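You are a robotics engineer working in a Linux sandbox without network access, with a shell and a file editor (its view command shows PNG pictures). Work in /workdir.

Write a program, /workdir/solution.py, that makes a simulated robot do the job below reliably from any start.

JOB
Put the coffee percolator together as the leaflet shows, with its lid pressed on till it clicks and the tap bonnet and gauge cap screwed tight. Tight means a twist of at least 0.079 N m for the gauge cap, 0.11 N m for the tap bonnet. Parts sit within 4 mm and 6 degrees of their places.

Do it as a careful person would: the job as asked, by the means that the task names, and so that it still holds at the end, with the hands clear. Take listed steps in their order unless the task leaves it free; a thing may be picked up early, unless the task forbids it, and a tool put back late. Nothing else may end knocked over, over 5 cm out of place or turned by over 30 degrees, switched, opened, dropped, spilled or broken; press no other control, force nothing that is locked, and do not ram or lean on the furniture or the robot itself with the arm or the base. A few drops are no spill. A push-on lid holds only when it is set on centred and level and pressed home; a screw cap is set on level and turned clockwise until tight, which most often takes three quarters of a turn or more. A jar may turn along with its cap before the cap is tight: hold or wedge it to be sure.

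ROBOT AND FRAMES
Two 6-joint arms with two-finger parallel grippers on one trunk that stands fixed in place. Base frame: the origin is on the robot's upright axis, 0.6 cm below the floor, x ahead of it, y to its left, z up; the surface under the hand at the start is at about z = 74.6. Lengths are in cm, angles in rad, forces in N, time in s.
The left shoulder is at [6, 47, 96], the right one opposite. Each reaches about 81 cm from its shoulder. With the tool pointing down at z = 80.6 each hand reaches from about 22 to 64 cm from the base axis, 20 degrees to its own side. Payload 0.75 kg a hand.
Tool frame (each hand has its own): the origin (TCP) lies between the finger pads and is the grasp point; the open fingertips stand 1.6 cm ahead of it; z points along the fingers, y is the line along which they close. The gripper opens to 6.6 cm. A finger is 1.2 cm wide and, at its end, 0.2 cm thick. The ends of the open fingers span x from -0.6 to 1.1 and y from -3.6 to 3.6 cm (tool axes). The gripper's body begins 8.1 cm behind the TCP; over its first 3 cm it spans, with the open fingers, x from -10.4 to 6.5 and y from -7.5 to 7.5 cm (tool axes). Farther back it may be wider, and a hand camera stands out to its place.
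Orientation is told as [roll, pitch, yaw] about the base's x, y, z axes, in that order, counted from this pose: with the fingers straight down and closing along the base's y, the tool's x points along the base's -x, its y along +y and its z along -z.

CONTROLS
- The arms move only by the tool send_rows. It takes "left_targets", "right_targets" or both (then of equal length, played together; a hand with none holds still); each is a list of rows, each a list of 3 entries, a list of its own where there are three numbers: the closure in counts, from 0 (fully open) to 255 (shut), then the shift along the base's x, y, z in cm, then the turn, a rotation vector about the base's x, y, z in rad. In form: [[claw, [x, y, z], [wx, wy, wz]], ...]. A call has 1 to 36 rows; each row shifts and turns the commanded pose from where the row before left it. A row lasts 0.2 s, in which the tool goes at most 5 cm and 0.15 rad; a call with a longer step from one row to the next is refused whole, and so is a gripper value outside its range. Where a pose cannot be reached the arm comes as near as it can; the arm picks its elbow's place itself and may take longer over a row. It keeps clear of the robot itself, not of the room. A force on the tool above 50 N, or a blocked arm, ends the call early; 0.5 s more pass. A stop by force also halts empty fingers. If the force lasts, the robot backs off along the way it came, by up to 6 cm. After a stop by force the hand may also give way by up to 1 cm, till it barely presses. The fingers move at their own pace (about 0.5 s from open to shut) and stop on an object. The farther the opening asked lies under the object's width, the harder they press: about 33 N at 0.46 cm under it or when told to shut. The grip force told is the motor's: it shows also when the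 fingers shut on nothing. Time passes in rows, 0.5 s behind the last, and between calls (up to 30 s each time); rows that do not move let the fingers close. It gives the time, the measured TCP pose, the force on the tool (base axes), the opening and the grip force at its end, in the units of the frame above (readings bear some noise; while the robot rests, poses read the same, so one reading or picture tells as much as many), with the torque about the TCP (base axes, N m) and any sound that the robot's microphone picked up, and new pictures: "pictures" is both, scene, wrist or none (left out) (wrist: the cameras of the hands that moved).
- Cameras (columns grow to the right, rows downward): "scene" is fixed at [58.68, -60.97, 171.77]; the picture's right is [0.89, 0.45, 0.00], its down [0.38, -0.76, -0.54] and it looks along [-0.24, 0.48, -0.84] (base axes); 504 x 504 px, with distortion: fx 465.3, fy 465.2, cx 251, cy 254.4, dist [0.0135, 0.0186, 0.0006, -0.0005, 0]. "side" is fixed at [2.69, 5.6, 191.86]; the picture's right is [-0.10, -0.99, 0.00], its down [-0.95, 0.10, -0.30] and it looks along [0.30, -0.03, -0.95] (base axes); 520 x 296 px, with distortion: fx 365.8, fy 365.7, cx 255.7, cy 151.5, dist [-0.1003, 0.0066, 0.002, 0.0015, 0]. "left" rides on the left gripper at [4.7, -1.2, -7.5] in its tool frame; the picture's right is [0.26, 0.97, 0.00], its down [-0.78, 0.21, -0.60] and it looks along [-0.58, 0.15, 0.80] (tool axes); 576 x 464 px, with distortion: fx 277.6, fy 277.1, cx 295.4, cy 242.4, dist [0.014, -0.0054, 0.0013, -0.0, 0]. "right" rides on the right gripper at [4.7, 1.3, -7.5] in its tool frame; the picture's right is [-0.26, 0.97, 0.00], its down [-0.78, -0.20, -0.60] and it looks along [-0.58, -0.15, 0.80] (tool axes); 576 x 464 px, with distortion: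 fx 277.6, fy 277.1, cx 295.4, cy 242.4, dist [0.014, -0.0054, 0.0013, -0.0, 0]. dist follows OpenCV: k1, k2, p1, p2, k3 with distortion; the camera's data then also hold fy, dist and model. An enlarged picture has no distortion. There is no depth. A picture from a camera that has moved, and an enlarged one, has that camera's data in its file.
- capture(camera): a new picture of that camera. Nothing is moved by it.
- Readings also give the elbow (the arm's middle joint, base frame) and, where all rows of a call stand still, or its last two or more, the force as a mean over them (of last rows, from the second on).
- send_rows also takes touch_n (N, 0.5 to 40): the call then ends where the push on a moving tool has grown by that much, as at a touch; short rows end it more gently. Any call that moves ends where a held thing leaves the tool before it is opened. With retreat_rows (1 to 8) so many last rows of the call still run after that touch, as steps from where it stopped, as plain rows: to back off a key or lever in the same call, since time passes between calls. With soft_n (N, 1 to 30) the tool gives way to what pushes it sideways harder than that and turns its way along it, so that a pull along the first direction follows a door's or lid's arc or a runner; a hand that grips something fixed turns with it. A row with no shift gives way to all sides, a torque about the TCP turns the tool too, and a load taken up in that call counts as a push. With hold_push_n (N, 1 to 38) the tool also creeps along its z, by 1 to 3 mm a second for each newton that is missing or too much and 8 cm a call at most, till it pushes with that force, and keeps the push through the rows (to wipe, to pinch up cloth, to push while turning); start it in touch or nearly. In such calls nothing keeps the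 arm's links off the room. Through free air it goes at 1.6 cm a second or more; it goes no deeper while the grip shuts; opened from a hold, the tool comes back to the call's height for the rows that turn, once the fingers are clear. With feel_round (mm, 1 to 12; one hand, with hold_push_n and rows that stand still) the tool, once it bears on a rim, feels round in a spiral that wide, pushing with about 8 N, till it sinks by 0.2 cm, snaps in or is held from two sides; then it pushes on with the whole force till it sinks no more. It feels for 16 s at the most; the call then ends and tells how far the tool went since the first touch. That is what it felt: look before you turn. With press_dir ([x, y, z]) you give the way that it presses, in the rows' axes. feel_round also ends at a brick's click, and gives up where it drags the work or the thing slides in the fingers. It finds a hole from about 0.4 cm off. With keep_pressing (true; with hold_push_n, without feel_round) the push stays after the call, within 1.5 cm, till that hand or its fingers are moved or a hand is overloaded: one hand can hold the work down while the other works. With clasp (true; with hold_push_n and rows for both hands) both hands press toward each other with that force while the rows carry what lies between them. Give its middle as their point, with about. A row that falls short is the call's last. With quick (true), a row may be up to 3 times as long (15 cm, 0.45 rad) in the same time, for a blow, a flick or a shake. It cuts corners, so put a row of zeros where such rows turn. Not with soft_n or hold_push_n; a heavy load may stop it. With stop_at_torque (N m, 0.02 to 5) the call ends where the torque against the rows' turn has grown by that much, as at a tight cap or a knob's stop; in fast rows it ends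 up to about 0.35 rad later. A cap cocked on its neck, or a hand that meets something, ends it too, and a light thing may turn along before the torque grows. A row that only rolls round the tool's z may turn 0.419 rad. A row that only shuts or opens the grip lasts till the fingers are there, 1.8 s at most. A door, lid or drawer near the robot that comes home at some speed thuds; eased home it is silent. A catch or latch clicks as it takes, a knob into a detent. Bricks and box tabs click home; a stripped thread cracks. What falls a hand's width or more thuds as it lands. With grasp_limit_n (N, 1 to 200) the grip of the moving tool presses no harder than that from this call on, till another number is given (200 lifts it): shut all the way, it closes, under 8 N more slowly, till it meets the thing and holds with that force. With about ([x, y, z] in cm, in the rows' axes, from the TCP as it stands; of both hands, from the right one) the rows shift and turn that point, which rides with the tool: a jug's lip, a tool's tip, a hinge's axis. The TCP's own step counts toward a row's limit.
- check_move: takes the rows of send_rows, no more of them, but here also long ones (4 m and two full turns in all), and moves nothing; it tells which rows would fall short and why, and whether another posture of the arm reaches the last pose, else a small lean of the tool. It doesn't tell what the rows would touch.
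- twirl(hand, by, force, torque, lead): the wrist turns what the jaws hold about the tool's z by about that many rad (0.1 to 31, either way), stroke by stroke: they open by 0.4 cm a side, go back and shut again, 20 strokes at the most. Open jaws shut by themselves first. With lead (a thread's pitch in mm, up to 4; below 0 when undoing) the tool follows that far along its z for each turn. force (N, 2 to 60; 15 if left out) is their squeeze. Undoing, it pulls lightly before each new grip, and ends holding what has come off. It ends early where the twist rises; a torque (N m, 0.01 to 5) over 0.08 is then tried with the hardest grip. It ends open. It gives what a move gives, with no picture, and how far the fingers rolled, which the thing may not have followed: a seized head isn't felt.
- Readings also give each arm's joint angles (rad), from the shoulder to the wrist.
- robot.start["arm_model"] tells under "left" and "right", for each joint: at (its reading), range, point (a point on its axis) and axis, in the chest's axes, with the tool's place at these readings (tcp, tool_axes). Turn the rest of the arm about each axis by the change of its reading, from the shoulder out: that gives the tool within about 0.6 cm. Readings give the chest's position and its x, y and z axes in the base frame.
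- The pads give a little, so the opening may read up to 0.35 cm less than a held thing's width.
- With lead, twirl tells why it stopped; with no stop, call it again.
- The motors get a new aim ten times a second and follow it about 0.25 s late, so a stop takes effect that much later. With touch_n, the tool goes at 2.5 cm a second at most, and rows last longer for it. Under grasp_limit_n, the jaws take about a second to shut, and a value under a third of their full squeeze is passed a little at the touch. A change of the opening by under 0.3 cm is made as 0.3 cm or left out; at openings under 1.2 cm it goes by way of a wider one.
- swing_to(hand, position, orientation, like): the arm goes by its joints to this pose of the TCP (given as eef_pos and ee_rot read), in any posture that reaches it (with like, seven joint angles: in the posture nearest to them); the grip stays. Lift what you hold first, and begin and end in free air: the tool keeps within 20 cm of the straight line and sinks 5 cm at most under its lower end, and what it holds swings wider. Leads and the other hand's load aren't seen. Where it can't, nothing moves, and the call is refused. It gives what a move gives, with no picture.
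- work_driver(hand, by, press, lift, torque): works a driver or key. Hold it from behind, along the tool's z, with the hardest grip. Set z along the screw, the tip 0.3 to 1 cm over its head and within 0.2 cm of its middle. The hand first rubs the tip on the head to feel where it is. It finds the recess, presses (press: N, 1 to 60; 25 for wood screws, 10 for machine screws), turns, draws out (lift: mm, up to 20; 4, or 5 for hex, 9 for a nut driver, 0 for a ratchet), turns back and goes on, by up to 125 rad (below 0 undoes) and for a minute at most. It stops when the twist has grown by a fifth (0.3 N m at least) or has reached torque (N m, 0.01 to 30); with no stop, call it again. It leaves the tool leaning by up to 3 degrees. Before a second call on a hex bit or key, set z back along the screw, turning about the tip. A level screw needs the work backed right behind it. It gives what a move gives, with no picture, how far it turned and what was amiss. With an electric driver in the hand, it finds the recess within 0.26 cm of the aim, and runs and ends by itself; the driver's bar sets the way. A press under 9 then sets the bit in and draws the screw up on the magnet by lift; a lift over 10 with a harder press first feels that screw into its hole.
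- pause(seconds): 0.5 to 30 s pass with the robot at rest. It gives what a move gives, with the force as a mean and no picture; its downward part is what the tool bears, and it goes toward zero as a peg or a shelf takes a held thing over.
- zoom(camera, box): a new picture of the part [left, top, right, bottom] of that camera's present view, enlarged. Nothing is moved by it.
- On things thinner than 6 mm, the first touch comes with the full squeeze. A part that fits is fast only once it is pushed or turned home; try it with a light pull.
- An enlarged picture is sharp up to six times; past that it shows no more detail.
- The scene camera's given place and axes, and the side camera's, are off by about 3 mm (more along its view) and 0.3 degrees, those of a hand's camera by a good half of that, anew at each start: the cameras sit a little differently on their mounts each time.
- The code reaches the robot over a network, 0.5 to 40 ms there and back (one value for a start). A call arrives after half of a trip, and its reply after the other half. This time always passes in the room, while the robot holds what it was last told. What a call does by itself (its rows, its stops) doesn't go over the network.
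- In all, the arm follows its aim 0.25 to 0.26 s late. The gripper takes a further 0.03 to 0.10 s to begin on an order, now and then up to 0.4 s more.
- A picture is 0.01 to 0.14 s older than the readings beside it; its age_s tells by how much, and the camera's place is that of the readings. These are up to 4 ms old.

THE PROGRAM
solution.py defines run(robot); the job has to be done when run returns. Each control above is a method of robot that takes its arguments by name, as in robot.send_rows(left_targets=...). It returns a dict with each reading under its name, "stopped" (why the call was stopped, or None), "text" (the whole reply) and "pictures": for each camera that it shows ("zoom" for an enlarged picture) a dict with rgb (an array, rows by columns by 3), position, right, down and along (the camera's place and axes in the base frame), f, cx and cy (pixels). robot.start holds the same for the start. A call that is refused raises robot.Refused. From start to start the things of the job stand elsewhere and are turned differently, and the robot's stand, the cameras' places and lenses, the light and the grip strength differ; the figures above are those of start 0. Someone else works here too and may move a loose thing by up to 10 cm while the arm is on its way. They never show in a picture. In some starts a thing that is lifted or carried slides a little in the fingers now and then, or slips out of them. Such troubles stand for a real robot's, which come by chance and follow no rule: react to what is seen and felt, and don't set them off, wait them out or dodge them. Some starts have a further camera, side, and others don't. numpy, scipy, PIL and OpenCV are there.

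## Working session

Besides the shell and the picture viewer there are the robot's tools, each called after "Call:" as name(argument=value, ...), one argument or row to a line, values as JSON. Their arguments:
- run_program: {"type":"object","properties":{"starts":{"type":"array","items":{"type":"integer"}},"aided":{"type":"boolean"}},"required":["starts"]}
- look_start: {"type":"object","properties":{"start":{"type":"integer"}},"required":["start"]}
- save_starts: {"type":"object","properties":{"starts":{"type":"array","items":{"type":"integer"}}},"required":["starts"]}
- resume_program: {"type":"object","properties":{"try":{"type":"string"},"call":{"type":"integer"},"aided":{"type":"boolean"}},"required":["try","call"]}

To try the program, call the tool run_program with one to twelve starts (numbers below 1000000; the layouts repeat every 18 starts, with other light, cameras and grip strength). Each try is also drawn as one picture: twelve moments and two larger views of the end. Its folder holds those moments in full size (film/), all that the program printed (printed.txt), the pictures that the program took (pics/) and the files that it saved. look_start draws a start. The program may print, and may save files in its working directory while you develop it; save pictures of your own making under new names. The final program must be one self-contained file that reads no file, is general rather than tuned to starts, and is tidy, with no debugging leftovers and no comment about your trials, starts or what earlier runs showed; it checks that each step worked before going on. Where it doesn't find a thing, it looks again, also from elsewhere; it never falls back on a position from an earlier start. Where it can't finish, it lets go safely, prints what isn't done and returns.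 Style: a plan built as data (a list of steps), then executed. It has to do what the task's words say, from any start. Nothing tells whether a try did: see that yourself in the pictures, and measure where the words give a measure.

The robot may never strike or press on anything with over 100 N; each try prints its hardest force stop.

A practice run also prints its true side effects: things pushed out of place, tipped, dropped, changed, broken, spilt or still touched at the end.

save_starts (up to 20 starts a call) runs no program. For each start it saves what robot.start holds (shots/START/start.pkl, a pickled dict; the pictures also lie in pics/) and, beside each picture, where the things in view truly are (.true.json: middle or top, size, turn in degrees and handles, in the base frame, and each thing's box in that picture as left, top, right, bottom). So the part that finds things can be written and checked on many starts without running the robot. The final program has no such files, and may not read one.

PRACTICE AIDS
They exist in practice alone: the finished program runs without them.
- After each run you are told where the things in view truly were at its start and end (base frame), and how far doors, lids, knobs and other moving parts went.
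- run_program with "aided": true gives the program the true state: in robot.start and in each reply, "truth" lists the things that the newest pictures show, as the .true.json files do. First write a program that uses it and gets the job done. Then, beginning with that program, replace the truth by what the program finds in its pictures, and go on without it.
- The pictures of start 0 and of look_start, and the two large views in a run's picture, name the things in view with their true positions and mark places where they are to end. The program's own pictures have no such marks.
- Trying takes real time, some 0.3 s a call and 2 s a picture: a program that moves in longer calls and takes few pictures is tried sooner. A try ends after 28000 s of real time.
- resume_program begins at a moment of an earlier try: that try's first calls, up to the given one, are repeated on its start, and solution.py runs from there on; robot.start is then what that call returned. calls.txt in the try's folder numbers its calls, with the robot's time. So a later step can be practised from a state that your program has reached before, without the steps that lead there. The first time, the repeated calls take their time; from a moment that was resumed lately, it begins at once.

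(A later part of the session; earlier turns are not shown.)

```bash
cd /workdir && cat parts/h_skills.py
```

```text
# --------------------------------------------------------------------------- taking hold and letting go

def outline_points(thing):
    return carry(thing.pose, thing.shape.points)


def held(arm):
    return Thing(arm.load.shape, arm.pose @ arm.load.pose)


def has_lost_load(arm):
    return arm.opening < arm.load.grip.width - 0.6


def tool_at(arm, pose, height):
    """The pose of the tool with the held part so high above a pose."""
    return shifted(pose, height * Z) @ inverse(arm.load.pose)


def height_over(arm, pose):
    return held(arm).place[2] - pose[2, 3]


def adapted_grasp(shop, plan, thing):
    """The tool's pose for a planned grasp of the thing as it is seen now.

    It turns along with the thing as far as there is room, and keeps the fingertips off the table.
    """
    wanted, planned = (each.pose @ plan.grasp @ frame(PAD) for each in (thing, plan.thing))
    poses, points = frame(wanted[:3, 3], between(wanted, planned, (0, 0.5, 1))[:, :3, :3]) @ frame(-PAD), shop.riding_points(plan.arm)
    table = min(outline_points(thing)[:, 2].min(), shop.table + 0.4)
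    poses = shifted(poses, np.outer(np.maximum(table + 0.3 - carry(poses, points)[..., 2].min(-1), 0), Z))
    usable = np.isfinite(strain(plan.arm, poses, points, shop.obstacles(thing.shape), table, 0.0))
    if not usable.any():
        raise Trouble(f"there is no room to take hold of the {thing.shape.name}")
    return poses[usable][0]


def take_hold(shop, plan):
    """Closes the hand on a thing, making sure on the way in that it is still there."""
    arm, thing, grip = plan.arm, plan.thing, plan.grip
    others, views = shop.obstacles(thing.shape), []
    arm.set_opening(grip.width + grip.gape)
    arm.tried.append(thing.pose @ plan.grasp)
    shop.travel(arm, backed(thing.pose @ plan.grasp, APPROACH))
    for back in (APPROACH, 2.5, 0.0):
        if views:
            shop.settle(arm, backed(adapted_grasp(shop, plan, thing), back), PAD, 0.1 + 0.1 * back)
        views.append(shop.look(arm, outline_points(thing)))
        thing = fit(plan.thing, views, resting_leeway(thing, 0.3, 0.03), others).thing
        shown = fit(thing, views[-1:], JUST_THERE, others)
        if shown.expected > 20 and shown.share < 0.75 * thing.shape.sure:
            raise Trouble(f"the {thing.shape.name} is no longer where it was seen")
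    close_on(shop, arm, thing, grip)


def close_on(shop, arm, thing, grip):
    """Shuts the fingers on the thing between them, which they centre and square."""
    pose = inverse(arm.pose) @ thing.pose
    shop.grip(arm, 0)
    if abs(arm.opening - grip.width + 0.15) > 0.45:
        raise Trouble(f"the fingers close to {arm.opening:.1f} cm, which is not the {thing.shape.name}'s width")
    held_at = carry(pose, np.array([grip.place]))[0]
    square = turn_onto(pose[:3, 2], unit(pose[:3, 2] * [1, 0, 1]))
    arm.load = Load(thing.shape, grip, frame(held_at * [1, 0, 1], square) @ frame(-held_at) @ pose)


def pick_up(shop, plan):
    arm = plan.arm
    take_hold(shop, plan)
    arm.load.taken_from, arm.load.taken_with = held(arm).pose, arm.pose
    del shop.things[plan.thing.shape]
    shop.glide(arm, shifted(arm.pose, 4 * Z), pace=0.7, rest=2)
    check_load(shop, arm)


def check_load(shop, arm):
    """Finds how the part sits between the fingers now."""
    load, part = arm.load, held(arm)
    if has_lost_load(arm):
        raise Trouble(f"the {load.shape.name} has left the fingers")
    view = shop.look(arm, outline_points(part))
    pads = view.tool @ frame(carry(load.pose, np.array([load.grip.place]))[0])
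    firm, slid = Leeway((0.08, 0.03, 0.05), (0.01, 0.02, 0), pads), Leeway((0.3, 0.03, 0.45), (0.01, 0.12, 0), pads)
    result = fit_firmly(part, [view], firm, slid)
    if result.share < load.shape.sure:
        raise Trouble(f"the {load.shape.name} doesn't show between the fingers")
    load.pose = inverse(view.tool) @ result.thing.pose


def sink(shop, arm, pose, aim, enough, stride, stir=0.15):
    """Lowers the held part to a height over a pose, step by step, while the wrist keeps its foot in line.

    Where it bears on something before it is low enough, it is stirred under that light touch to find its way.
    """
    foot, radii, behind, gain = arm.load.pose[:3, 3], [stir, 2 * stir], 0.0, 0.9
    touch = 0.011 * max(norm((arm.pose[:3, 3] - arm.shoulder)[:2]), 40)
    while (height := height_over(arm, pose)) > aim:
        step = 0
        if behind < touch:
            step = min(stride, height - aim + 0.15, stride + touch - 0.2 - behind)
            lower = arm.solve(shifted(arm.pose, -step * Z))
            steered = arm.nudged(lower, foot, gain * (pose[:3, 3] - held(arm).place))
            shop.urge(arm, np.linspace(0, steered - arm.joints, 3 + int(step / 0.3))[1:])
        elif radii and height > enough:
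            shop.stir(arm, foot, radii.pop(0))
        else:
            break
        behind, gain = max(behind + step - height + height_over(arm, pose), 0), 0.5
    return height


def let_go(shop, arm, rise=4.0):
    shop.grip(arm, arm.load.grip.width + arm.load.grip.berth)
    arm.load = None
    shop.glide(arm, shifted(arm.pose, rise * Z), pace=0.7, rest=2)


def best_turn(shop, arm, load, goal, drop, wound_up=False):
    """The goal of a held part, turned about its axis as suits the arm best."""
    goals = goal @ TURNS
    poses = goals @ inverse(load.pose)
    cost = placing_strain(arm, load.grip, poses, (0, drop, drop / 2), shop.obstacles(load.shape), shop.table, 0.0)
    if not np.isfinite(cost.min()):
        raise Trouble(f"the {load.shape.name} can't be put down the way it sits in the fingers")
    return goals[np.argmin(cost + 10 * np.abs(poses[:, 2, 1]) + wound_up * arm.solve(poses)[:, 5])]


def set_down(shop, arm, pose):
    shop.travel(arm, tool_at(arm, pose, 4.5))
    check_load(shop, arm)
    shop.settle(arm, tool_at(arm, pose, 3.2), arm.load.pose[:3, 3], 0.15)
    shop.glide(arm, tool_at(arm, pose, 1.0), pace=0.4, rest=2)
    sink(shop, arm, pose, -0.4, np.inf, 0.4)
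    shop.things[arm.load.shape] = Thing(arm.load.shape, frame([*held(arm).place[:2], pose[2, 3]], pose[:3, :3]))
    let_go(shop, arm)


def put_back(shop, arm):
    """Returns the held part to where it was taken from; if it sits askew in the fingers, by touch alone."""
    load = arm.load
    try:
        check_load(shop, arm)
        goal = best_turn(shop, arm, load, load.taken_from, 4.5)
    except Trouble:
        load.pose = inverse(load.taken_with) @ load.taken_from
        shop.travel(arm, tool_at(arm, load.taken_from, 3 + load.shape.radius))
        sink(shop, arm, load.taken_from, 0.3, np.inf, 0.6)
        let_go(shop, arm)
    else:
        set_down(shop, arm, goal)


def withdraw(shop, arm):
    """Opens a hand and takes it out of the way."""
    shop.grip(arm, arm.opening + 1.2 * (arm.squeeze > 2))
    arm.load = None
    for way in (-APPROACH * arm.pose[:3, 2], 5 * Z, 5 * Z):
        q = arm.solve(shifted(arm.pose, np.linspace(0, way, 6)))
        room = clearance(arm, q, shop.riding_points(arm), shop.obstacles())
        if arm.margin(q[-1]) > 0 and room.min() > min(room[0] - 0.3, 0.3):
            shop.play({arm: q[1:]})
    shop.park(arm)


def free_hands(shop):
    """Puts back what is being carried and withdraws both hands."""
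    for arm in shop.arms:
        if arm.load and arm.load.taken_from is not None and not has_lost_load(arm):
            put_back(shop, arm)
        if shop.things and not is_parked(arm):
            withdraw(shop, arm)


# --------------------------------------------------------------------------- bringing things within reach

def shortfall(shop, seat, poses):
    """By how much the seat of the pot in these poses and its part are beyond the easy reach of one arm.

    Any lack of room for a hand that turns over a screw neck adds to it.
    """
    def beyond(places, arm, reach):
        return np.maximum(norm((places - arm.shoulder)[..., :2]) - reach, 0)

    seats, part = carry(poses, seat.x * X[None])[..., 0, :], shop.things[seat.part].middle
    costs = [(beyond(seats, arm, 52 if seat.x else 58), beyond(part, arm, 54)) for arm in shop.arms]
    lack = np.min([to_seat + to_part for to_seat, to_part in costs], axis=0) - min(to_part for _, to_part in costs)
    if seat.twist:
        sweep = 6.5 * heading(np.arange(0, math.tau, 0.7)) + (seat.depth + 15) * Z
        lack += 2.5 * (FAR - distance_to(shop.fixtures(), seats[..., None, :] + sweep).min(-1))
    return lack


def slide_pot(shop, seat, room=0.0, urgency=0.7):
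    """Slides the pot to where this seat, and if possible the later ones, are easy to reach, with room round the part.

    First it clears the way.
    """
    def all_shortfalls(poses):
        return 3 * crowding(poses, shop.things[seat.part], room) + sum(
            (urgency if other is seat else 0.15) * shortfall(shop, other, poses) for other in SEATS if other.part in shop.things)

    fixed = shop.fixtures() + [thing for thing in shop.things.values() if not thing.shape.grips]
    loose = [thing for thing in shop.things.values() if thing.shape.grips and thing is not shop.pot]
    route = pot_route(shop.pot, shop.bench, fixed, loose, all_shortfalls)
    for thing in loose:
        crossed = thing.distance(carry(route, np.r_[POT_WALL, POT_FITTINGS])).min(1)
        if crossed.min() < min(0.5, crossed[0]) or crowding(route[-1], thing) > max(4, crowding(route[0], thing)):
            for plan, goal in itertools.islice(stopovers(shop, thing, route), 1):
                move_on_table(shop, plan, goal)
    while len(route) > 1:
        route = drag_pot(shop, route)


def drag_pot(shop, route):
    """Takes the pot as far along its route as one grasp can; returns the rest of the route."""
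    plan, count = plan_drag(shop.arms, route, shop.on_pot(), shop.obstacles(POT, *shop.fitted), shop.table)
    if not (arm := plan.arm):
        raise Trouble("no hand can take hold of the pot")
    take_hold(shop, plan)
    poses = np.concatenate([between(a, b, (0.25, 0.5, 0.75, 1)) for a, b in zip(route, route[1:count])])
    poses[:, 2, 3] = (arm.pose @ inverse(plan.grasp) @ frame(plan.grip.place))[2, 3] - plan.grip.place[2]
    for first in range(0, len(poses), 12):
        shop.play({arm: arm.solve(poses[first:first + 12] @ plan.grasp)}, touching=True)
    reached = held(arm).pose
    shop.things[POT] = Thing(POT, frame([*reached[:2, 3], shop.pot.place[2]], about(Z, bearing(reached[:3, 0]))))
    let_go(shop, arm)
    shop.glide(arm, backed(arm.pose, 2), rest=3)
    check_swivel(shop, [shop.look(arm)], plan.grip.place)
    return np.concatenate([shop.pot.pose[None], route[count:]])


def check_swivel(shop, views, place):
    """Finds how far the pot has swivelled about the place at which it was held."""
    pivot = carry(shop.pot.pose, np.array([place]))[0]
    leeway = Leeway((0.3, 0.3, 0), (0, 0, 0.07), frame(pivot))
    results = [fit(moved(shop.pot, pivot, turn * np.eye(6)[5]), views, leeway, shop.obstacles(POT))
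               for turn in np.linspace(-0.9, 0.9, 9)]
    shop.things[POT] = max(results, key=lambda result: result.share * (result.expected + 1) ** 0.25).thing
    check_pot(shop, views, 0.3)


def check_pot(shop, views, shift, rise=0.0):
    narrow, wide = (Leeway((far, far, rise), (0, 0, far / 15)) for far in (shift, 0.8))
    result = fit_firmly(shop.pot, views, narrow, wide, shop.obstacles(POT))
    if result.share < POT.sure:
        raise Trouble("the pot is no longer where it was seen")
    shop.things[POT] = result.thing


def plan_fetch(shop, thing, seat):
    """The best way to take a part from where it is straight to its seat."""
    others = shop.obstacles(thing.shape)
    ways = pickings(shop.arms, thing, thing.shape.grips, others, shop.table, on_axis=bool(seat.twist))
    return plan_carry(ways, shop.pot.pose @ frame((seat.x, 0, seat.depth)), seat.over - seat.depth, others, shop.table)


def ways_to_shift(shop, thing):
    grips = thing.shape.grips + thing.shape.spare_grips
    narrow = [replace(grip, gape=0.9) for grip in grips]
    return pickings(shop.arms, thing, grips + narrow, shop.obstacles(thing.shape), shop.table)


def stopovers(shop, thing, route):
    """Ways to stand a part, or else to lay it, on a free spot off the pot's route, each with the part as it is then."""
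    shape, others, ways = thing.shape, shop.obstacles(thing.shape), ways_to_shift(shop, thing)
    spots = free_spots(thing, shop.arms, shop.bench, others + [Thing(POT, pose) for pose in route[:0:-3]])
    rests = sorted((rest for rest in shape.rests if rest.steady), key=lambda rest: rest.tilt)
    for rest, spot in itertools.product(rests, spots):
        goals = [resting(shape, rest, spot, yaw) for yaw in np.arange(0, 360 if rest.tilt else 1, 30) * DEG]
        options = [(plan_carry(ways, goal.pose, 4.5, others, shop.table), goal) for goal in goals
                   if distance_to(others, outline_points(goal)).min() > 1.4 and crowding(route[-1], goal) < 3]
        yield from sorted((option for option in options if option[0].arm), key=lambda option: option[0].cost)


def move_on_table(shop, plan, goal):
    pick_up(shop, plan)
    set_down(shop, plan.arm, best_turn(shop, plan.arm, plan.arm.load, goal.pose, 4.5))


def plan_next_leg(shop, seat):
    """The best way to take a part to its seat, or on to a spot from which it gets there more easily.

    Returns the plan, and the part as it is on that spot or None.
    """
    def onward_cost(part):
        if part.axis[2] < 0.9 and seat.twist:
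            upright = Thing(part.shape, frame([*part.middle[:2], shop.table]))
            standing_up = plan_carry(ways_to_shift(shop, part), upright.pose, 4.5, shop.obstacles(part.shape), shop.table)
            return 3 + standing_up.cost + onward_cost(upright)
        spins = TURNS[:max(part.shape.period // 15, 1)]
        return max(plan_fetch(shop, Thing(part.shape, pose), seat).cost for pose in part.pose @ spins)

    direct = plan_fetch(shop, shop.things[seat.part], seat)
    options = [(direct.cost, direct, None)]
    for plan, goal in stopovers(shop, shop.things[seat.part], shop.pot.pose[None]) if direct.cost > 9 else ():
        if np.isfinite(cost := plan.cost + onward_cost(goal) + 1):
            options.append((cost, plan, goal))
        if len(options) > 6 or cost < 9:
            break
    return min(options, key=lambda option: option[0])[1:]


def bring_near(shop, seat):
    """Moves the pot and the part about until a hand can take the part straight to its seat; returns how."""
    if seat.part not in shop.things:
        raise Trouble(f"the {seat.part.name} is not to be seen on the table")
    if shortfall(shop, seat, shop.pot.pose) > 3:
        slide_pot(shop, seat)
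    for number in range(5):
        plan, goal = plan_next_leg(shop, seat)
        if goal:
            move_on_table(shop, plan, goal)
        elif plan.arm:
            return plan
        elif ways_to_shift(shop, shop.things[seat.part]) and shortfall(shop, seat, shop.pot.pose) > 3:
            slide_pot(shop, seat, urgency=2 + number)
        else:
            slide_pot(shop, seat, room=10 + number)
    raise Trouble(f"no hand can take the {seat.part.name} the way it lies")


def fetch(shop, seat):
    """Looks at the seat, then picks up its part in such a way that it can go onto it; returns the arm."""
    plan = bring_near(shop, seat)
    axis = seat_axis(shop, plan.arm, Load(seat.part, plan.grip, inverse(plan.grasp)), seat)
    sight_seat(shop, plan.arm, seat, shifted(axis, seat.over * Z) @ plan.grasp, 2)
    pick_up(shop, plan)
    return plan.arm


# --------------------------------------------------------------------------- looking at the seats

def vantage_poses(shop, arm, near, points, count):
    """Poses near a given one from which the points show past the hand and its load, each from another side."""
    view, things = shop.look(arm), shop.obstacles()
    offsets = np.stack(np.meshgrid(np.arange(-14, 15, 2.0), np.arange(-14, 15, 2.0), (0, 3, 7)), -1).reshape(-1, 3)
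    poses = shifted(near, offsets)
    poses = poses[arm.margin(arm.solve(poses)) > 0.05]
    poses = poses[clearance(arm, arm.solve(poses), shop.riding_points(arm), things) > 1.3]
    if not len(poses):
        raise Trouble("there is no room to look at the seat")
    worth, rays = [], []
    for pose in poses:
        eye = (pose @ arm.mount)[:3, 3]
        pixels, depth = view.project(carry(view.tool @ inverse(pose), points))
        shown = view.shows(pixels) * np.exp(-norm((pixels - view.centre) / view.size) ** 2)
        for thing in [shop.pot, *(Thing(load.shape, pose @ arm.load.pose) for load in view.loads)]:
            shown *= ~thing.hides(eye, points)
        rays.append(unit(points.mean(0) - eye))
        worth.append(shown.mean() / (norm(points - eye).mean() + 0.3 * norm(pose[:3, 3] - arm.pose[:3, 3])))
    chosen = [np.argmax(worth)]
    while len(chosen) < count:
        worth = worth * np.minimum(angle_between(np.array(rays), rays[chosen[-1]]), 0.7)
        chosen.append(np.argmax(worth))
    return poses[chosen]


def look_round(shop, arm, near, points, count):
    """A whole and an enlarged view of the points from each of so many sides."""
    views = []
    for pose in vantage_poses(shop, arm, near, points, count):
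        shop.travel(arm, pose)
        views += [shop.look(arm), shop.look(arm, points)]
    return views


def sight_seat(shop, arm, seat, near, count):
    measure_seat(shop, seat, look_round(shop, arm, near, carry(shop.pot.pose, seat.marks), count), 0.2, 0.08 * (count - 1))


def glance_at_seat(shop, arm, seat, near):
    """Looks at the seat past a large part; of the pot this shows only enough to tell whether it has been moved."""
    measured = shop.pot
    sight_seat(shop, arm, seat, near, 1)
    if norm(shop.pot.place - measured.place) < 0.5:
        shop.things[POT] = measured


def measure_seat(shop, seat, views, shift, rise):
    """Finds just where the pot is, or the stem in it if the part goes onto that."""
    if seat.on is POT:
        return check_pot(shop, views, shift, rise)
    stem = Thing(STEM, shop.pot.pose @ shop.fitted[STEM])
    result = fit(stem, views, Leeway((shift, shift, rise)), shop.obstacles(STEM))
    if result.share < SURE:
        raise Trouble("the stem doesn't stand where it did")
    shop.fitted[STEM] = inverse(shop.pot.pose) @ result.thing.pose


def seat_foot(shop, seat):
    """Where the seat's axis meets the table."""
    return shop.pot.pose @ frame(shop.fitted[STEM][:3, 3] - FLOOR * Z if seat.on is STEM else seat.x * X)


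def seat_axis(shop, arm, load, seat):
    """The foot of the seat's axis, turned as the load shall be."""
    goal = best_turn(shop, arm, load, shifted(seat_foot(shop, seat), seat.depth * Z), seat.over - seat.depth, bool(seat.twist))
    return shifted(goal, -seat.depth * Z)


def part_at(shop, seat, height):
    return Thing(seat.part, shifted(seat_foot(shop, seat), height * Z))


def find_on_seat(shop, arm, seat, near):
    """Looks for the part on its seat from two sides; returns it as it sits there, or None."""
    points = outline_points(part_at(shop, seat, seat.home))
    points = points[points[:, 2] > points[:, 2].max() - max(2.2, 2 * seat.part.radius)]
    shop.fitted[seat.part] = frame((seat.x, 0, seat.home))
    views = look_round(shop, arm, near, points[::1 + len(points) // 60], 2)
    if seat.x:
        check_pot(shop, views, 0.3)
    others = shop.obstacles(seat.part)
    leeways = [Leeway((0.25, 0.25, 0.3), (tilt, tilt, 0.15 * bool(seat.part.period)), frame(points.mean(0))) for tilt in (0.03, 0.1)]
    result = max((fit_firmly(best_spin(part_at(shop, seat, seat.home + higher), views, others), views, *leeways, others)
                  for higher in (0, 1.0)), key=lambda result: result.share)
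    if result.share < seat.part.sure or (seat.part.colour and not has_its_colour(result.thing, views)):
        del shop.fitted[seat.part]
        return None
    shop.things.pop(seat.part, None)
    return result.thing


def is_engaged(shop, seat, part):
    return part.place[2] < part_at(shop, seat, seat.inside + 0.55).place[2] and angle_between(part.axis, Z) < 6 * DEG


def is_home(shop, seat, part):
    return is_engaged(shop, seat, part) and -0.7 < part.place[2] - part_at(shop, seat, seat.home).place[2] < 0.4


# --------------------------------------------------------------------------- putting parts on their seats

STROKE_END = JOINT_HIGH[5] - 0.65
RISING_TWIST = 0.12  # N m


def line_up(shop, arm, seat):
    """Holds the part over its seat and measures both; returns the seat's axis."""
    axis = seat_axis(shop, arm, arm.load, seat)
    hides_seat = seat.part.radius > 5
    if hides_seat:
        glance_at_seat(shop, arm, seat, tool_at(arm, axis, seat.over))
    shop.travel(arm, tool_at(arm, axis, seat.over))
    check_load(shop, arm)
    if not hides_seat:
        measure_seat(shop, seat, [shop.look(arm), shop.look(arm, carry(shop.pot.pose, seat.marks))], 0.08, 0)
    return frame(seat_foot(shop, seat)[:3, 3], axis[:3, :3])


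def engage(shop, arm, seat):
    """Brings the held part into the mouth of its seat; returns the seat's axis."""
    shop.has_clicked = False
    for _ in range(4):
        axis = line_up(shop, arm, seat)
        shop.glide(arm, tool_at(arm, axis, seat.mouth + min(seat.hover - 1, 2.2)), pace=0.6, rest=2)
        is_in = sink(shop, arm, axis, seat.inside, seat.inside + 0.35, 0.3, seat.stir) < seat.inside + 0.55
        if is_in and (not seat.twist or takes_thread(shop, arm, seat, axis)):
            arm.load.taken_from = None
            return axis
        lift_off(shop, arm, seat, axis)
    raise Trouble(f"the {seat.part.name} doesn't go into its seat")


def takes_thread(shop, arm, seat, axis):
    """Gives the part on a neck its first turn; turns it back if it still rides on the rim."""
    before = arm.motors[5]
    shop.push(arm, PAD * Z, 1)
    shop.roll(arm, min(STROKE_END - before, 2.6), stop_at_torque=RISING_TWIST)
    if height_over(arm, axis) < seat.mouth - 0.15:
        return True
    shop.roll(arm, before - arm.motors[5])
    return False


def lift_off(shop, arm, seat, axis):
    shop.glide(arm, shifted(arm.pose, (seat.over - height_over(arm, axis)) * Z), pace=0.6, rest=2)
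    check_load(shop, arm)


def lower(shop, arm, seat, axis):
    """Leads the engaged part down as far as the hand has room."""
    heights = np.arange(seat.depth, seat.home - 0.01, -0.1)
    q = arm.solve(np.array([tool_at(arm, axis, height) for height in heights]))
    room = clearance(arm, q, hand_points(arm, arm.load.grip.width + arm.load.grip.berth), [shop.pot])
    lowest = heights[max(np.cumprod((room > 0.8) & (arm.margin(q) > 0)).sum() - 1, 0)]
    sink(shop, arm, axis, lowest - 0.1, lowest + 0.3, 0.9)


def work_in(shop, arm, seat, axis):
    """Wiggles a part that sits tight down into its seat, under a push that is too light to upset the pot."""
    foot = arm.load.pose[:3, 3]
    for _ in range(8):
        shop.stir(arm, foot, 0.35)
        if height_over(arm, axis) > seat.home:
            shop.push(arm, foot, 1.2)
    shop.relax(arm)


def press_home(shop, arm, seat, axis):
    """Pushes the held lid down harder and harder till it clicks."""
    knob, pushed = carry(arm.load.pose, np.array([arm.load.grip.place]))[0], 0
    while not pushed or not shop.has_clicked and pushed < 52 and arm.force[2] < 42:
        shop.push(arm, knob, 4)
        pushed += 4
    shop.push(arm, knob, -pushed)
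    if not shop.has_clicked:
        raise Trouble("the lid doesn't click")


def follow_neck(shop, seat, part):
    """Notes how the pot has been drawn along by the part on one of its necks."""
    neck = frame([*part.place[:2], shop.pot.place[2]], about(Z, bearing(part.place - shop.pot.place)))
    shop.things[POT] = Thing(POT, neck @ frame(-seat.x * X))


def face_pot(shop, arm, seat):
    """Rolls the hand over a neck till its camera faces the pot, and finds how far that has turned along."""
    q = arm.joints
    q[5] = np.clip(wrap(q[5] + bearing(arm.pose[:3, 0]) - bearing(shop.pot.pose[:3, 0])), -2.7, 2.7)
    shop.swing({arm: q}, rest=3)
    check_swivel(shop, [shop.look(arm)], seat.x * X)


def regrip(shop, arm, seat, height):
    """Lets go of a screwed part whose foot is at that height, winds the wrist back over it and takes hold again."""
    load, part = arm.load, held(arm)
    part.pose = frame([*part.place[:2], shop.pot.place[2] + height], about(Z, bearing(part.pose[:3, 0])))
    rise = part.shape.height - load.grip.place[2] + 1.2
    let_go(shop, arm, rise)
    step = (part.shape.period or 10) * DEG
    wound_back = bearing(arm.pose[:3, 1]) - 90 * DEG + arm.motors[5] - JOINT_LOW[5] - 0.1

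    def grasp_on(thing):
        turn = wound_back - (wound_back - bearing(thing.pose[:3, 0])) % step
        pads = thing.place + (load.grip.place[2] + seat.depth - height) * Z
        return frame(pads, about(Z, turn) @ FINGERS_DOWN) @ frame(-PAD * Z)

    shop.swing({arm: arm.solve(shifted(grasp_on(part), rise * Z))}, rest=3)
    views = [shop.look(arm, outline_points(part))]
    leeways = [Leeway((far, far, 0.04), (0, 0, 0.1 * bool(part.shape.period))) for far in (0.2, 0.5)]
    result = max((fit_firmly(guess, views, *leeways) for guess in (part, best_spin(part, views, []))), key=lambda result: result.share)
    if result.share < part.shape.sure:
        raise Trouble(f"the {part.shape.name} doesn't show on its neck")
    follow_neck(shop, seat, result.thing)
    if abs(arm.solve(grasp_on(result.thing))[5] - arm.joints[5]) > 0.3:
        shop.swing({arm: arm.solve(shifted(grasp_on(result.thing), rise * Z))})
    shop.settle(arm, grasp_on(result.thing), PAD * Z, 0.1)
    close_on(shop, arm, result.thing, load.grip)


def pull_tight(shop, arm, seat):
    """Twists on in small steps for as long as the part resists; returns whether it is tight.

    Where the twist stays level, the pot turns along.
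    """
    twists = []
    for _ in range(24):
        shop.roll(arm, 0.03)
        twists = twists[-6:] + [arm.twist - WRIST_FRICTION]
        if twists[-1] > 1.5 * seat.twist + 0.09:
            return True
        if len(twists) == 7 and np.median(twists) < 0.03:
            return False
    if np.median(twists) < (1.15 if shop.pot_slips else 1.5) * seat.twist:
        shop.pot_slips = True
        raise Trouble(f"the pot turns along before the {seat.part.name} is surely tight")
    return True


def screw_down(shop, arm, seat, axis):
    """Turns the held part clockwise, stroke by stroke, till it is tight."""
    start, turned = min(height_over(arm, axis), seat.depth), 0
    while turned < 5 * math.tau:
        before = arm.motors[5]
        for _ in range(4):
            stroke = STROKE_END - arm.motors[5]
            if stroke > 0.2 and shop.roll(arm, stroke, stop_at_torque=RISING_TWIST) and pull_tight(shop, arm, seat):
                return follow_neck(shop, seat, held(arm))
        turned += max(arm.motors[5] - before, 2)
        regrip(shop, arm, seat, max(start - THREAD_PITCH * turned / math.tau, seat.home))
        shop.push(arm, PAD * Z, 2)
    raise Trouble(f"the {seat.part.name} turns without getting tight")


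def screw_tight(shop, arm, seat, axis):
    """Screws the held part down; if the pot has turned along too easily before, the other hand holds it meanwhile."""
    if not shop.pot_slips:
        return screw_down(shop, arm, seat, axis)
    place, helper = arm.pose[:3, 3], shop.other(arm)
    shop.things[BUSY_ARM] = Thing(BUSY_ARM, frame(place, about(Z, bearing(arm.shoulder - place))))
    try:
        for plan in pickings([helper], shop.pot, POT.grips, shop.obstacles(POT), shop.table)[:1]:
            take_hold(shop, plan)
        screw_down(shop, arm, seat, axis)
    finally:
        withdraw(shop, helper)
        del shop.things[BUSY_ARM]


def put_on(shop, seat, finish):
    """Brings a part to its seat, finishes it there in the given way, and makes sure by sight that it is home.

    After a trouble the part may be on its seat already; then it is taken hold of there, and set on anew if it is askew.
    """
    part = None
    if seat.part in shop.brought and (plan := plan_fetch(shop, part_at(shop, seat, seat.depth), seat)).arm:
        part = find_on_seat(shop, plan.arm, seat, shifted(plan.thing.pose @ plan.grasp, 4 * Z))
    if part and finish is lower and is_home(shop, seat, part):
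        return
    if part:
        plan = plan_fetch(shop, part, seat)
        if not (arm := plan.arm):
            raise Trouble(f"no hand can take hold of the {seat.part.name} on its seat")
        take_hold(shop, plan)
        axis = frame(seat_foot(shop, seat)[:3, 3], about(Z, bearing(held(arm).pose[:3, 0])))
        if not is_engaged(shop, seat, part):
            del shop.fitted[seat.part]
            arm.load = replace(shop.brought[seat.part], pose=arm.load.pose)
            lift_off(shop, arm, seat, axis)
            axis = engage(shop, arm, seat)
    else:
        arm = fetch(shop, seat)
        shop.brought[seat.part] = replace(arm.load)
        axis = engage(shop, arm, seat)
    finish(shop, arm, seat, axis)
    below_rim = 0 if seat.x else shop.pot.place[2] + POT.height - arm.pose[2, 3]
    let_go(shop, arm, 4 + max(below_rim, 0))
    if seat.twist:
        face_pot(shop, arm, seat)
    part = find_on_seat(shop, arm, seat, arm.pose)
    if not part or not is_home(shop, seat, part):
        raise Trouble(f"the {seat.part.name} doesn't sit in its place")
```

```bash
cd /workdir && cat parts/g_shop.py parts/i_plan.py parts/b_arm.py
```

```text
# --------------------------------------------------------------------------- the workshop

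# Poses of the left hand, mirrored for the right: x, y, z, and its turn and forward lean in degrees.
READY, PARKED = (26, 36, 108, 0, 0), (24, 50, 108, 0, 0)
TOUR = [(26, 56, 104, -50, 20), (36, 52, 106, -10, 0), (40, 50, 108, -90, 0), (30, 46, 116, -40, 25), (22, 40, 98, 10, 15),
        (34, 38, 106, 0, -15), (42, 34, 108, -80, 10), (38, 30, 106, 85, -10), (36, 26, 106, 40, 0), (22, 24, 104, 0, 0),
        (36, 14, 100, -50, 48), (43, 13, 106, -35, 26), (30, 8, 104, 0, 10), (24, 10, 104, -85, 5)]
TOUR_SHIFTS = [(0, 0, 3.5), (-3, 3, 5), (-2, -2, 7)]
NEXT_TABLE_Y, OVER_NEXT_TABLE = 44, 111
ORDER_OF_SEARCH = (POT, LID, BASKET, SPREADER, HOLDER, TUBE, STEM, SEAL, BONNET, CAP, SPRING)


def posture(arm, values):
    x, y, z, turn, lean = values
    side = np.sign(arm.shoulder[1])
    if side * y > NEXT_TABLE_Y:
        z = max(z, OVER_NEXT_TABLE)
    return frame((x, side * y, z), about(Z, side * turn * DEG) @ about(Y, -lean * DEG) @ FINGERS_DOWN)


def is_parked(arm):
    return norm(arm.pose[:3, 3] - posture(arm, PARKED)[:3, 3]) < 4


@dataclass
class Load:
    """What a hand holds, with its pose in the tool frame.

    While it is carried, the poses in which it and the tool were as it was taken are kept, too.
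    """
    shape: Shape
    grip: Grip
    pose: np.ndarray
    taken_from: np.ndarray = None
    taken_with: np.ndarray = None


class Workshop(Body):
    """What is known of the table and its things, and the looks and moves that go by it."""

    def __init__(self, robot):
        super().__init__(robot)
        self.bench, self.tours, self.pot_slips = None, 0, False
        self.things, self.fitted, self.brought, self.doubted = {}, {}, {}, []

    @property
    def table(self):
        return self.bench.place[2]

    @property
    def pot(self):
        return self.things[POT]

    def other(self, arm):
        return self.arms[arm is self.arms[0]]

    def fixtures(self):
        return [Thing(SURROUNDINGS, self.bench.pose), Thing(STAND, frame())]

    def on_pot(self):
        return [Thing(shape, self.pot.pose @ pose) for shape, pose in self.fitted.items()]

    def obstacles(self, *without):
        return self.fixtures() + [thing for thing in [*self.things.values(), *self.on_pot()] if thing.shape not in without]

    def riding_points(self, arm):
        points = hand_points(arm, max(arm.opening, OPEN * (1 - arm.claw / 255)))
        return np.r_[points, carry(arm.load.pose, arm.load.shape.points)] if arm.load else points

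    def go(self, arm, pose):
        way = find_way(arm, arm.solve(pose), self.riding_points(arm), self.obstacles(), self.table)
        if way is None:
            raise Trouble(f"the {arm.side} arm finds no clear way")
        for q in way:
            self.swing({arm: q}, pace=2.0 if arm.load else 3.0, rest=3)

    def park(self, arm):
        if not is_parked(arm):
            self.go(arm, posture(arm, PARKED))

    def travel(self, arm, pose):
        """Takes a hand to a pose, with the other one out of its way unless that is at work."""
        if not self.other(arm).load:
            self.park(self.other(arm))
        self.go(arm, pose)

    def look(self, arm, points=None, margin=0.7):
        """A new view from a hand's camera, enlarged round the points if there are any."""
        if points is None:
            return View(arm, self.robot.capture(camera=arm.side)["pictures"][arm.side])
        local = carry(inverse(arm.pose @ arm.mount), points)
        corners = np.concatenate([(local[:, :2] + side) / np.maximum(local[:, 2:], 1) for side in (margin, -margin)])
        corners = np.clip(corners * arm.lens["f"] + [arm.lens["cx"], arm.lens["cy"]], 0, arm.picture_size - 1)
        half = (arm.picture_size - 1) / 2 * np.clip(np.max(np.ptp(corners, axis=0) / arm.picture_size), 0.18, 1)
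        middle = np.clip((corners.min(0) + corners.max(0)) / 2, half, arm.picture_size - 1 - half)
        box = np.r_[middle - half, middle + half].round().astype(int).tolist()
        return View(arm, self.robot.zoom(camera=arm.side, box=box)["pictures"]["zoom"])

    def tour(self):
        """Views of the whole table from both hands, from somewhat other places each time."""
        def angles(*values):
            return {arm: arm.solve(posture(arm, value + np.r_[shift, 0, 0])) for arm, value in zip(self.arms, values)}

        views, shift = [], TOUR_SHIFTS[(self.tours - 1) % len(TOUR_SHIFTS)] if self.tours else (0, 0, 0)
        self.tours += 1
        for arm in self.arms:
            arm.set_opening(OPEN)
        self.swing(angles(READY, READY))
        for values in zip(TOUR, TOUR[::-1]):
            pictures = self.swing(angles(*values), rest=3, pictures="wrist")["pictures"]
            views += [View(arm, pictures[arm.side]) for arm in self.arms]
        self.swing({arm: arm.solve(posture(arm, PARKED)) for arm in self.arms})
        return views

    def survey(self, doubted=None):
        """Looks over the whole table and finds each thing that is not yet on the pot.

        A part that has given trouble may have been mistaken, so a match at its old place counts for less.
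        """
        self.doubted += [thing for thing in self.things.values() if thing.shape is doubted]
        views = self.tour()
        if self.bench is None:
            if calibrate(self.arms, views) < 150:
                raise Trouble("the views of the hand cameras don't agree")
            self.bench = find_bench(views, self.arms).thing
        table_map, things = TableMap(self.bench, views), {}
        for shape in ORDER_OF_SEARCH:
            if shape not in self.fitted and (thing := self.locate(shape, table_map, things)):
                things[shape] = thing
        if POT not in things:
            raise Trouble("the pot is not to be seen")
        self.things = things

    def locate(self, shape, table_map, found):
        """The thing of that shape among those not found so far, or None."""
        def trust(result):
            doubts = sum(old.shape is shape and norm(old.middle - result.thing.middle) < 1.5 for old in self.doubted)
            return result.share * 0.85 ** doubts

        others = [self.fixtures()[0], *found.values()]
        if shape is TUBE and HOLDER in found:
            tube = Thing(TUBE, shifted(found[HOLDER].pose, 0.5 * Z))
            in_holder = fit(tube, best_views(tube, table_map.views, others, 8), Leeway((0.15, 0.15, 0.05)), others)
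            if in_holder.share >= 0.7 * SURE:
                return in_holder.thing
        guises = [POT, LIDDED_POT] if shape is POT and LID in self.brought else [shape]
        matches = [result for guise in guises for result in table_map.find(guise, others) if result.share >= SURE]
        return Thing(shape, max(matches, key=trust).thing.pose) if matches else None


# --------------------------------------------------------------------------- the plan

def rings(x, *circles):
    """Points on level circles, each given by its radius and height, round an axis of the pot."""
    return np.concatenate([radius * heading(np.arange(0, math.tau, 0.3)) + [x, 0, height] for radius, height in circles])


WELL, RIM, STEM_TOP = rings(0, (2.5, 7.0)), rings(0, (8.0, 20.0)), rings(0, (1.0, 19.9), (1.0, 18.0))
TAP, GAUGE = rings(TAP_X, (1.3, 8.9), (1.5, 7.0)), rings(GAUGE_X, (0.9, 17.4), (1.25, 15.8))
ATTEMPTS = 7

PLAN = [
    ("find the pot and its parts", Workshop.survey),
    ("stand the pump stem in the well", put_on, Seat(STEM, POT, 0, 7.0, FLOOR, FLOOR, WELL, hover=14.5), lower),
    ("slide the spring onto the stem", put_on, Seat(SPRING, STEM, 0, 19.5, 15.5, 10.5, STEM_TOP), lower),
    ("slide the basket onto the stem", put_on, Seat(BASKET, STEM, 0, 19.5, 12.8, 12.7, STEM_TOP), lower),
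    ("lay the spreader on the basket", put_on, Seat(SPREADER, STEM, 0, 19.5, 17.2, 17.2, STEM_TOP), lower),
    ("press the lid on till it clicks", put_on, Seat(LID, POT, 0, 20.0, 19.3, LID_HOME, RIM, stir=0.3), press_home),
    ("push the seal into the tap", put_on, Seat(SEAL, POT, TAP_X, 8.9, 7.9, 7.8, TAP, hover=3.2), work_in),
    ("screw the tap bonnet tight", put_on, Seat(BONNET, POT, TAP_X, 8.9, 8.6, 8.1, TAP, 0.11, hover=3.2), screw_tight),
    ("slide the gauge tube into its sockets", put_on, Seat(TUBE, POT, GAUGE_X, 17.4, 8.8, 8.0, GAUGE), lower),
    ("screw the gauge cap tight", put_on, Seat(CAP, POT, GAUGE_X, 17.4, 17.1, 16.6, GAUGE, 0.079, hover=3.2), screw_tight),
    ("take the hands away", free_hands),
]
SEATS = [arguments[0] for _, skill, *arguments in PLAN if skill is put_on]


def attempt(shop, text, skill, *arguments):
    """Carries out a step; after a trouble it frees the hands, looks at everything anew and tries again."""
    for number in range(ATTEMPTS):
        try:
            if number:
                free_hands(shop)
            if number and skill is put_on:
                shop.survey(doubted=arguments[0].part)
            skill(shop, *arguments)
            print(f"Done: {text}.")
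            return True
        except (Trouble, shop.robot.Refused) as trouble:
            print(f"Trouble while trying to {text}: {trouble}")
    return False


def run(robot):
    shop = Workshop(robot)
    for number, step in enumerate(PLAN):
        if not attempt(shop, *step):
            attempt(shop, *PLAN[-1])
            print("Not done: " + "; ".join(text for text, *_ in PLAN[number:-1] or PLAN[-1:]) + ".")
            return


# --------------------------------------------------------------------------- arms

SIDES = ("left", "right")
OPEN = 6.59
JOINT_LOW = np.array([-2.0, -1.5, 0.58, -2.6, 0.2, -2.95])
JOINT_HIGH = np.array([2.0, 1.17, 2.75, 2.6, 2.1, 2.95])
DEAD_BAND = np.array([0.0055, 0.012, 0.007, 0.001, 0.001, 0.002])
STIFFNESS = np.array([150, 150, 320, 35, 35, 35])  # N m / rad
WRIST_FRICTION = 0.06  # N m
MAX_ROWS = 36


class Arm:
    """Kinematics of one arm.

    Its true joint angles are the motors' plus offsets, and its foot sits a little askew; both are calibrated.
    The motors trail their command by the arm's sag, and by the slack that friction or a push takes up.
    """

    def __init__(self, side, start):
        model = start["arm_model"][side]
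        points = np.array(model["point"])
        self.side = side
        self.shoulder = points[1] + np.round(start["chest position"], 1)
        self.upper, self.fore = norm(points[3] - points[1]), norm(points[5] - points[3])
        self.hand = norm(model["tcp"] - points[5])
        self.crank = angle_between(unit(points[3] - points[1]), unit(points[5] - points[3]))
        self.crank = model["at"][3] - self.crank
        self.offsets, self.foot = np.zeros(6), frame()
        self.slack = np.zeros(6)
        self.claw, self.load, self.tried = 0, None, []
        self.lens = {name: start["pictures"][side][name] for name in ("f", "cx", "cy")}
        self.picture_size = np.array(start["pictures"][side]["rgb"].shape[1::-1])
        self.read(start)
        self.command = self.told_angles(frame(start[f"{side}_eef_pos"] + 0.8 * Z, FINGERS_DOWN))
        self.mount = self.told_mount = inverse(self.told_pose(self.motors)) @ camera_pose(start["pictures"][side])

    def read(self, reply):
        value = lambda name: reply[f"{self.side}_{name}"]
        axes = Rotation.from_euler("xyz", value("ee_rot")).as_matrix() @ FINGERS_DOWN
        self.motors = self.told_angles(frame(value("eef_pos"), axes))
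        self.force = np.array(reply.get(f"{self.side}_mean force", value("wrist_force")))
        self.torque = np.array(value("ft_torque"))
        self.twist = -self.torque @ axes[:, 2]
        self.opening, self.squeeze = value("gripper_width"), value("finger_force")

    @property
    def joints(self):
        return self.motors + self.offsets

    @property
    def pose(self):
        return self.forward(self.joints)

    def elbow(self, q):
        lean = q[..., 1, None] + self.crank
        return self.shoulder + self.upper * (heading(q[..., 0]) * np.sin(lean) + Z * np.cos(lean))

    def forward(self, q):
        return self.foot @ self.told_pose(q)

    def solve(self, pose):
        return self.told_angles(inverse(self.foot) @ pose)

    def told_pose(self, q):
        fore = about(Z, q[..., 0]) @ about(Y, q[..., 1] + q[..., 2])
        axes = fore @ about(Z, q[..., 3]) @ about(Y, q[..., 4]) @ about(Z, q[..., 5])
        return frame(self.elbow(q) + self.fore * fore[..., 2] + self.hand * axes[..., 2], axes)

    def told_angles(self, pose):
        wrist = pose[..., :3, 3] - self.hand * pose[..., :3, 2] - self.shoulder
        a, b = self.upper, self.fore
        bend = np.arccos(np.clip((norm(wrist) ** 2 - a * a - b * b) / (2 * a * b), -1, 1))
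        lean = np.arctan2(norm(wrist[..., :2]), wrist[..., 2]) - np.arctan2(b * np.sin(bend), a + b * np.cos(bend))
        m = about(Y, -lean - bend) @ about(Z, -bearing(wrist)) @ pose[..., :3, :3]
        return np.stack([bearing(wrist), lean - self.crank, bend + self.crank,
                         np.arctan2(m[..., 1, 2], m[..., 0, 2]), np.arccos(np.clip(m[..., 2, 2], -1, 1)),
                         np.arctan2(m[..., 2, 1], -m[..., 2, 0])], -1)

    def margin(self, q):
        """How far true joint angles keep inside the joints' working ranges."""
        motors = q - self.offsets
        return np.minimum(motors - JOINT_LOW, JOINT_HIGH - motors).min(-1)

    def nudged(self, q, point, shifts):
        """Joint angles with which the wrist alone shifts a point of the tool frame sideways."""
        places = carry(self.forward(q + 1e-3 * np.eye(7, 6)[[3, 4, 6]]), point[None])[:, 0, :2]
        levers = 1e3 * (places[:2] - places[2])
        return q + shifts[..., :2] @ levers.T @ np.linalg.inv(levers @ levers.T + 4 * np.eye(2)) @ np.eye(6)[3:5]

    def leaning(self, point, force):
        """The lead of the motors' aims with which a point of the tool frame pushes with a force."""
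        places = carry(self.forward(self.joints + 1e-3 * np.eye(7, 6)), point[None])[:, 0]
        return 10 * (places[:6] - places[6]) @ force / STIFFNESS

    def trimmed(self, goal, point):
        """Joint angles for a goal; stiff joints that would hardly move stay put, and the wrist makes up for them."""
        q = self.solve(goal)
        q[:3] = np.where(np.abs(q - self.joints) < 0.004, self.joints, q)[:3]
        return self.nudged(q, point, (carry(goal, point[None]) - carry(self.forward(q), point[None]))[0])

    def set_opening(self, opening):
        self.claw = int(round(255 * (1 - np.clip(opening / OPEN, 0, 1))))

    def changes(self, path):
        """The changes of command that lead through true joint angles, and the lead at their end.

        The command runs ahead of each joint by the dead band of its friction.
        """
        aims, last, lead = [], self.joints, np.clip(self.slack, -DEAD_BAND, DEAD_BAND)
        for q in path:
            step = q - last
            moving = np.abs(step) > 0.002
            lead, last = np.where(moving, np.sign(step) * DEAD_BAND, lead), np.where(moving, q, last)
            aims.append(q + lead)
        return aims - self.joints - self.slack, lead

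    def rows(self, changes, rest):
        """Rows that change the command by these angles, followed by so many that stand still."""
        poses = self.told_pose(self.command + np.r_[np.zeros((1, 6)), changes])
        shifts = np.diff(poses[:, :3, 3], axis=0)
        turns = rotvec(poses[1:, :3, :3] @ np.swapaxes(poses[:-1, :3, :3], 1, 2))
        return [[self.claw, s.tolist(), t.tolist()] for s, t in zip(shifts, turns)] + [[self.claw, [0] * 3, [0] * 3]] * rest

    def count_rows(self, start, end, pace):
        poses = self.forward(np.linspace(start, end, 9))
        shift = norm(np.diff(poses[:, :3, 3], axis=0)).max()
        turn = norm(rotvec(poses[1:, :3, :3] @ np.swapaxes(poses[:-1, :3, :3], 1, 2))).max()
        return 1 + int(max(8 * shift / pace, 8 * turn / 0.1, np.abs(end - start).max() / 0.14))


def camera_pose(picture):
    axes = np.array([picture["right"], picture["down"], picture["along"]]).T
    return frame(picture["position"], Rotation.from_matrix(axes).as_matrix())


class Body:
    """Both arms, moved by way of the robot's controls."""

    def __init__(self, robot):
        self.robot = robot
        self.arms = [Arm(side, robot.start) for side in SIDES]
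        self.has_clicked = False

    def call(self, control, **arguments):
        reply = getattr(self.robot, control)(**arguments)
        for arm in self.arms:
            arm.read(reply)
        self.has_clicked |= any(sound in (reply.get("heard") or "") for sound in ("snap", "click"))
        return reply

    def send(self, changes, rest, **options):
        """Changes the commands of arms row by row; a row that is out of reach is the last."""
        aims = {arm: arm.motors + arm.slack for arm in changes}
        rows = {f"{arm.side}_targets": arm.rows(angles, rest) for arm, angles in changes.items()}
        reply = self.call("send_rows", **rows, **options)
        fell_short = re.search(r"(\w+ hand out of reach)\D*(\d+)", reply["text"])
        for arm, angles in changes.items():
            change = angles[:fell_short and int(fell_short[2])][-1]
            if reply["stopped"]:
                arm.command, arm.slack = arm.motors, np.zeros(6)
            else:
                arm.command, arm.slack = arm.command + change, aims[arm] + change - arm.motors
        if fell_short or reply["stopped"] and not ("stop_at_torque" in options and "torque" in reply["stopped"]):
            raise Trouble(reply["stopped"] or fell_short[1])
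        return reply

    def play(self, paths, rest=0, touching=False, **options):
        """Moves arms through equally long lists of true joint angles, one row for each.

        In free air, what a joint lags beyond its dead band is sag, which later moves make up for.
        """
        for arm, path in paths.items():
            if arm.margin(path[-1]) < min(arm.margin(arm.joints) - 0.05, -0.2):
                raise Trouble(f"the goal of the {arm.side} hand is beyond its reach")
        length = len(next(iter(paths.values())))
        for first in range(0, length, MAX_ROWS - rest):
            changes, leads, before = {}, {}, {arm: arm.motors for arm in paths}
            for arm, path in paths.items():
                changes[arm], leads[arm] = arm.changes(path[first:first + MAX_ROWS - rest])
            reply = self.send(changes, rest, **options)
            for arm, lead in () if touching else leads.items():
                sliding = (arm.motors - before[arm]) * lead > 0.004 * DEAD_BAND
                arm.slack = np.clip(arm.slack + 0.7 * sliding * (lead - arm.slack), -DEAD_BAND, DEAD_BAND)
        return reply

    def glide(self, arm, goal, pace=1.5, **options):
        """Moves the tool along a straight line."""
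        start = arm.pose
        turn = norm(rotvec(goal[:3, :3] @ start[:3, :3].T))
        count = 1 + int(max(norm(goal[:3, 3] - start[:3, 3]) / pace, turn / 0.09))
        return self.play({arm: arm.solve(between(start, goal, np.arange(1, count + 1) / count))}, **options)

    def settle(self, arm, goal, point, tolerance):
        """Corrects until a point of the tool frame is where the goal has it, and returns by how much it is off.

        Every move ends with some scatter, so a correction goes only part of the way.
        """
        for share in (1, 0.8, 0.6, 0.5, 0.5, 0.5, 0.5, 0.5):
            self.glide(arm, arm.forward(arm.joints + share * (arm.trimmed(goal, point) - arm.joints)), pace=0.6, rest=2)
            miss = (carry(arm.pose, point[None]) - carry(goal, point[None]))[0]
            if share < 1 and norm(miss) > 0.7 or norm(arm.force) > 25:
                raise Trouble(f"something holds the {arm.side} hand {norm(miss):.1f} cm off its goal")
            if norm(miss[:2]) < tolerance and abs(miss[2]) < tolerance + 0.1:
                break
        return miss

    def urge(self, arm, changes, **options):
        """Adds to the motors' command row by row, so that a push that the arm gives is kept."""
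        return self.send({arm: changes}, 3, **options)

    def push(self, arm, point, force):
        """Adds so much to the downward push at a point of the tool frame."""
        return self.urge(arm, np.linspace(0, arm.leaning(point, -force * Z), 4 + int(abs(force) / 3))[1:])

    def roll(self, arm, angle, **options):
        """Turns the last joint alone, keeping any push; returns whether a torque has stopped it."""
        calls = 1 + int(abs(angle) / 3.2)
        changes = np.linspace(0, np.eye(6)[5] * angle / calls, 2 + int(abs(angle) / calls / 0.1))[1:]
        return any(self.urge(arm, changes, **options)["stopped"] for _ in range(calls))

    def stir(self, arm, point, radius):
        """Leads a point of the tool frame round by the wrist, in a spiral that widens and narrows again."""
        shares = np.linspace(0, 1, 33)
        shifts = radius * np.sin(math.pi * shares[:, None] ** 1.5) * heading(4.5 * math.tau * shares)
        return self.urge(arm, arm.nudged(arm.joints, point, shifts) - arm.joints)

    def swing(self, goals, pace=3.0, **options):
        """Moves one arm or both straight through joint space."""
        count = max(arm.count_rows(arm.joints, q, pace) for arm, q in goals.items())
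        return self.play({arm: np.linspace(arm.joints, q, count + 1)[1:] for arm, q in goals.items()}, **options)

    def relax(self, arm):
        """Ends any push of the arm."""
        self.play({arm: [arm.joints]}, rest=3, touching=True)

    def grip(self, arm, opening):
        arm.set_opening(opening)
        self.relax(arm)
```

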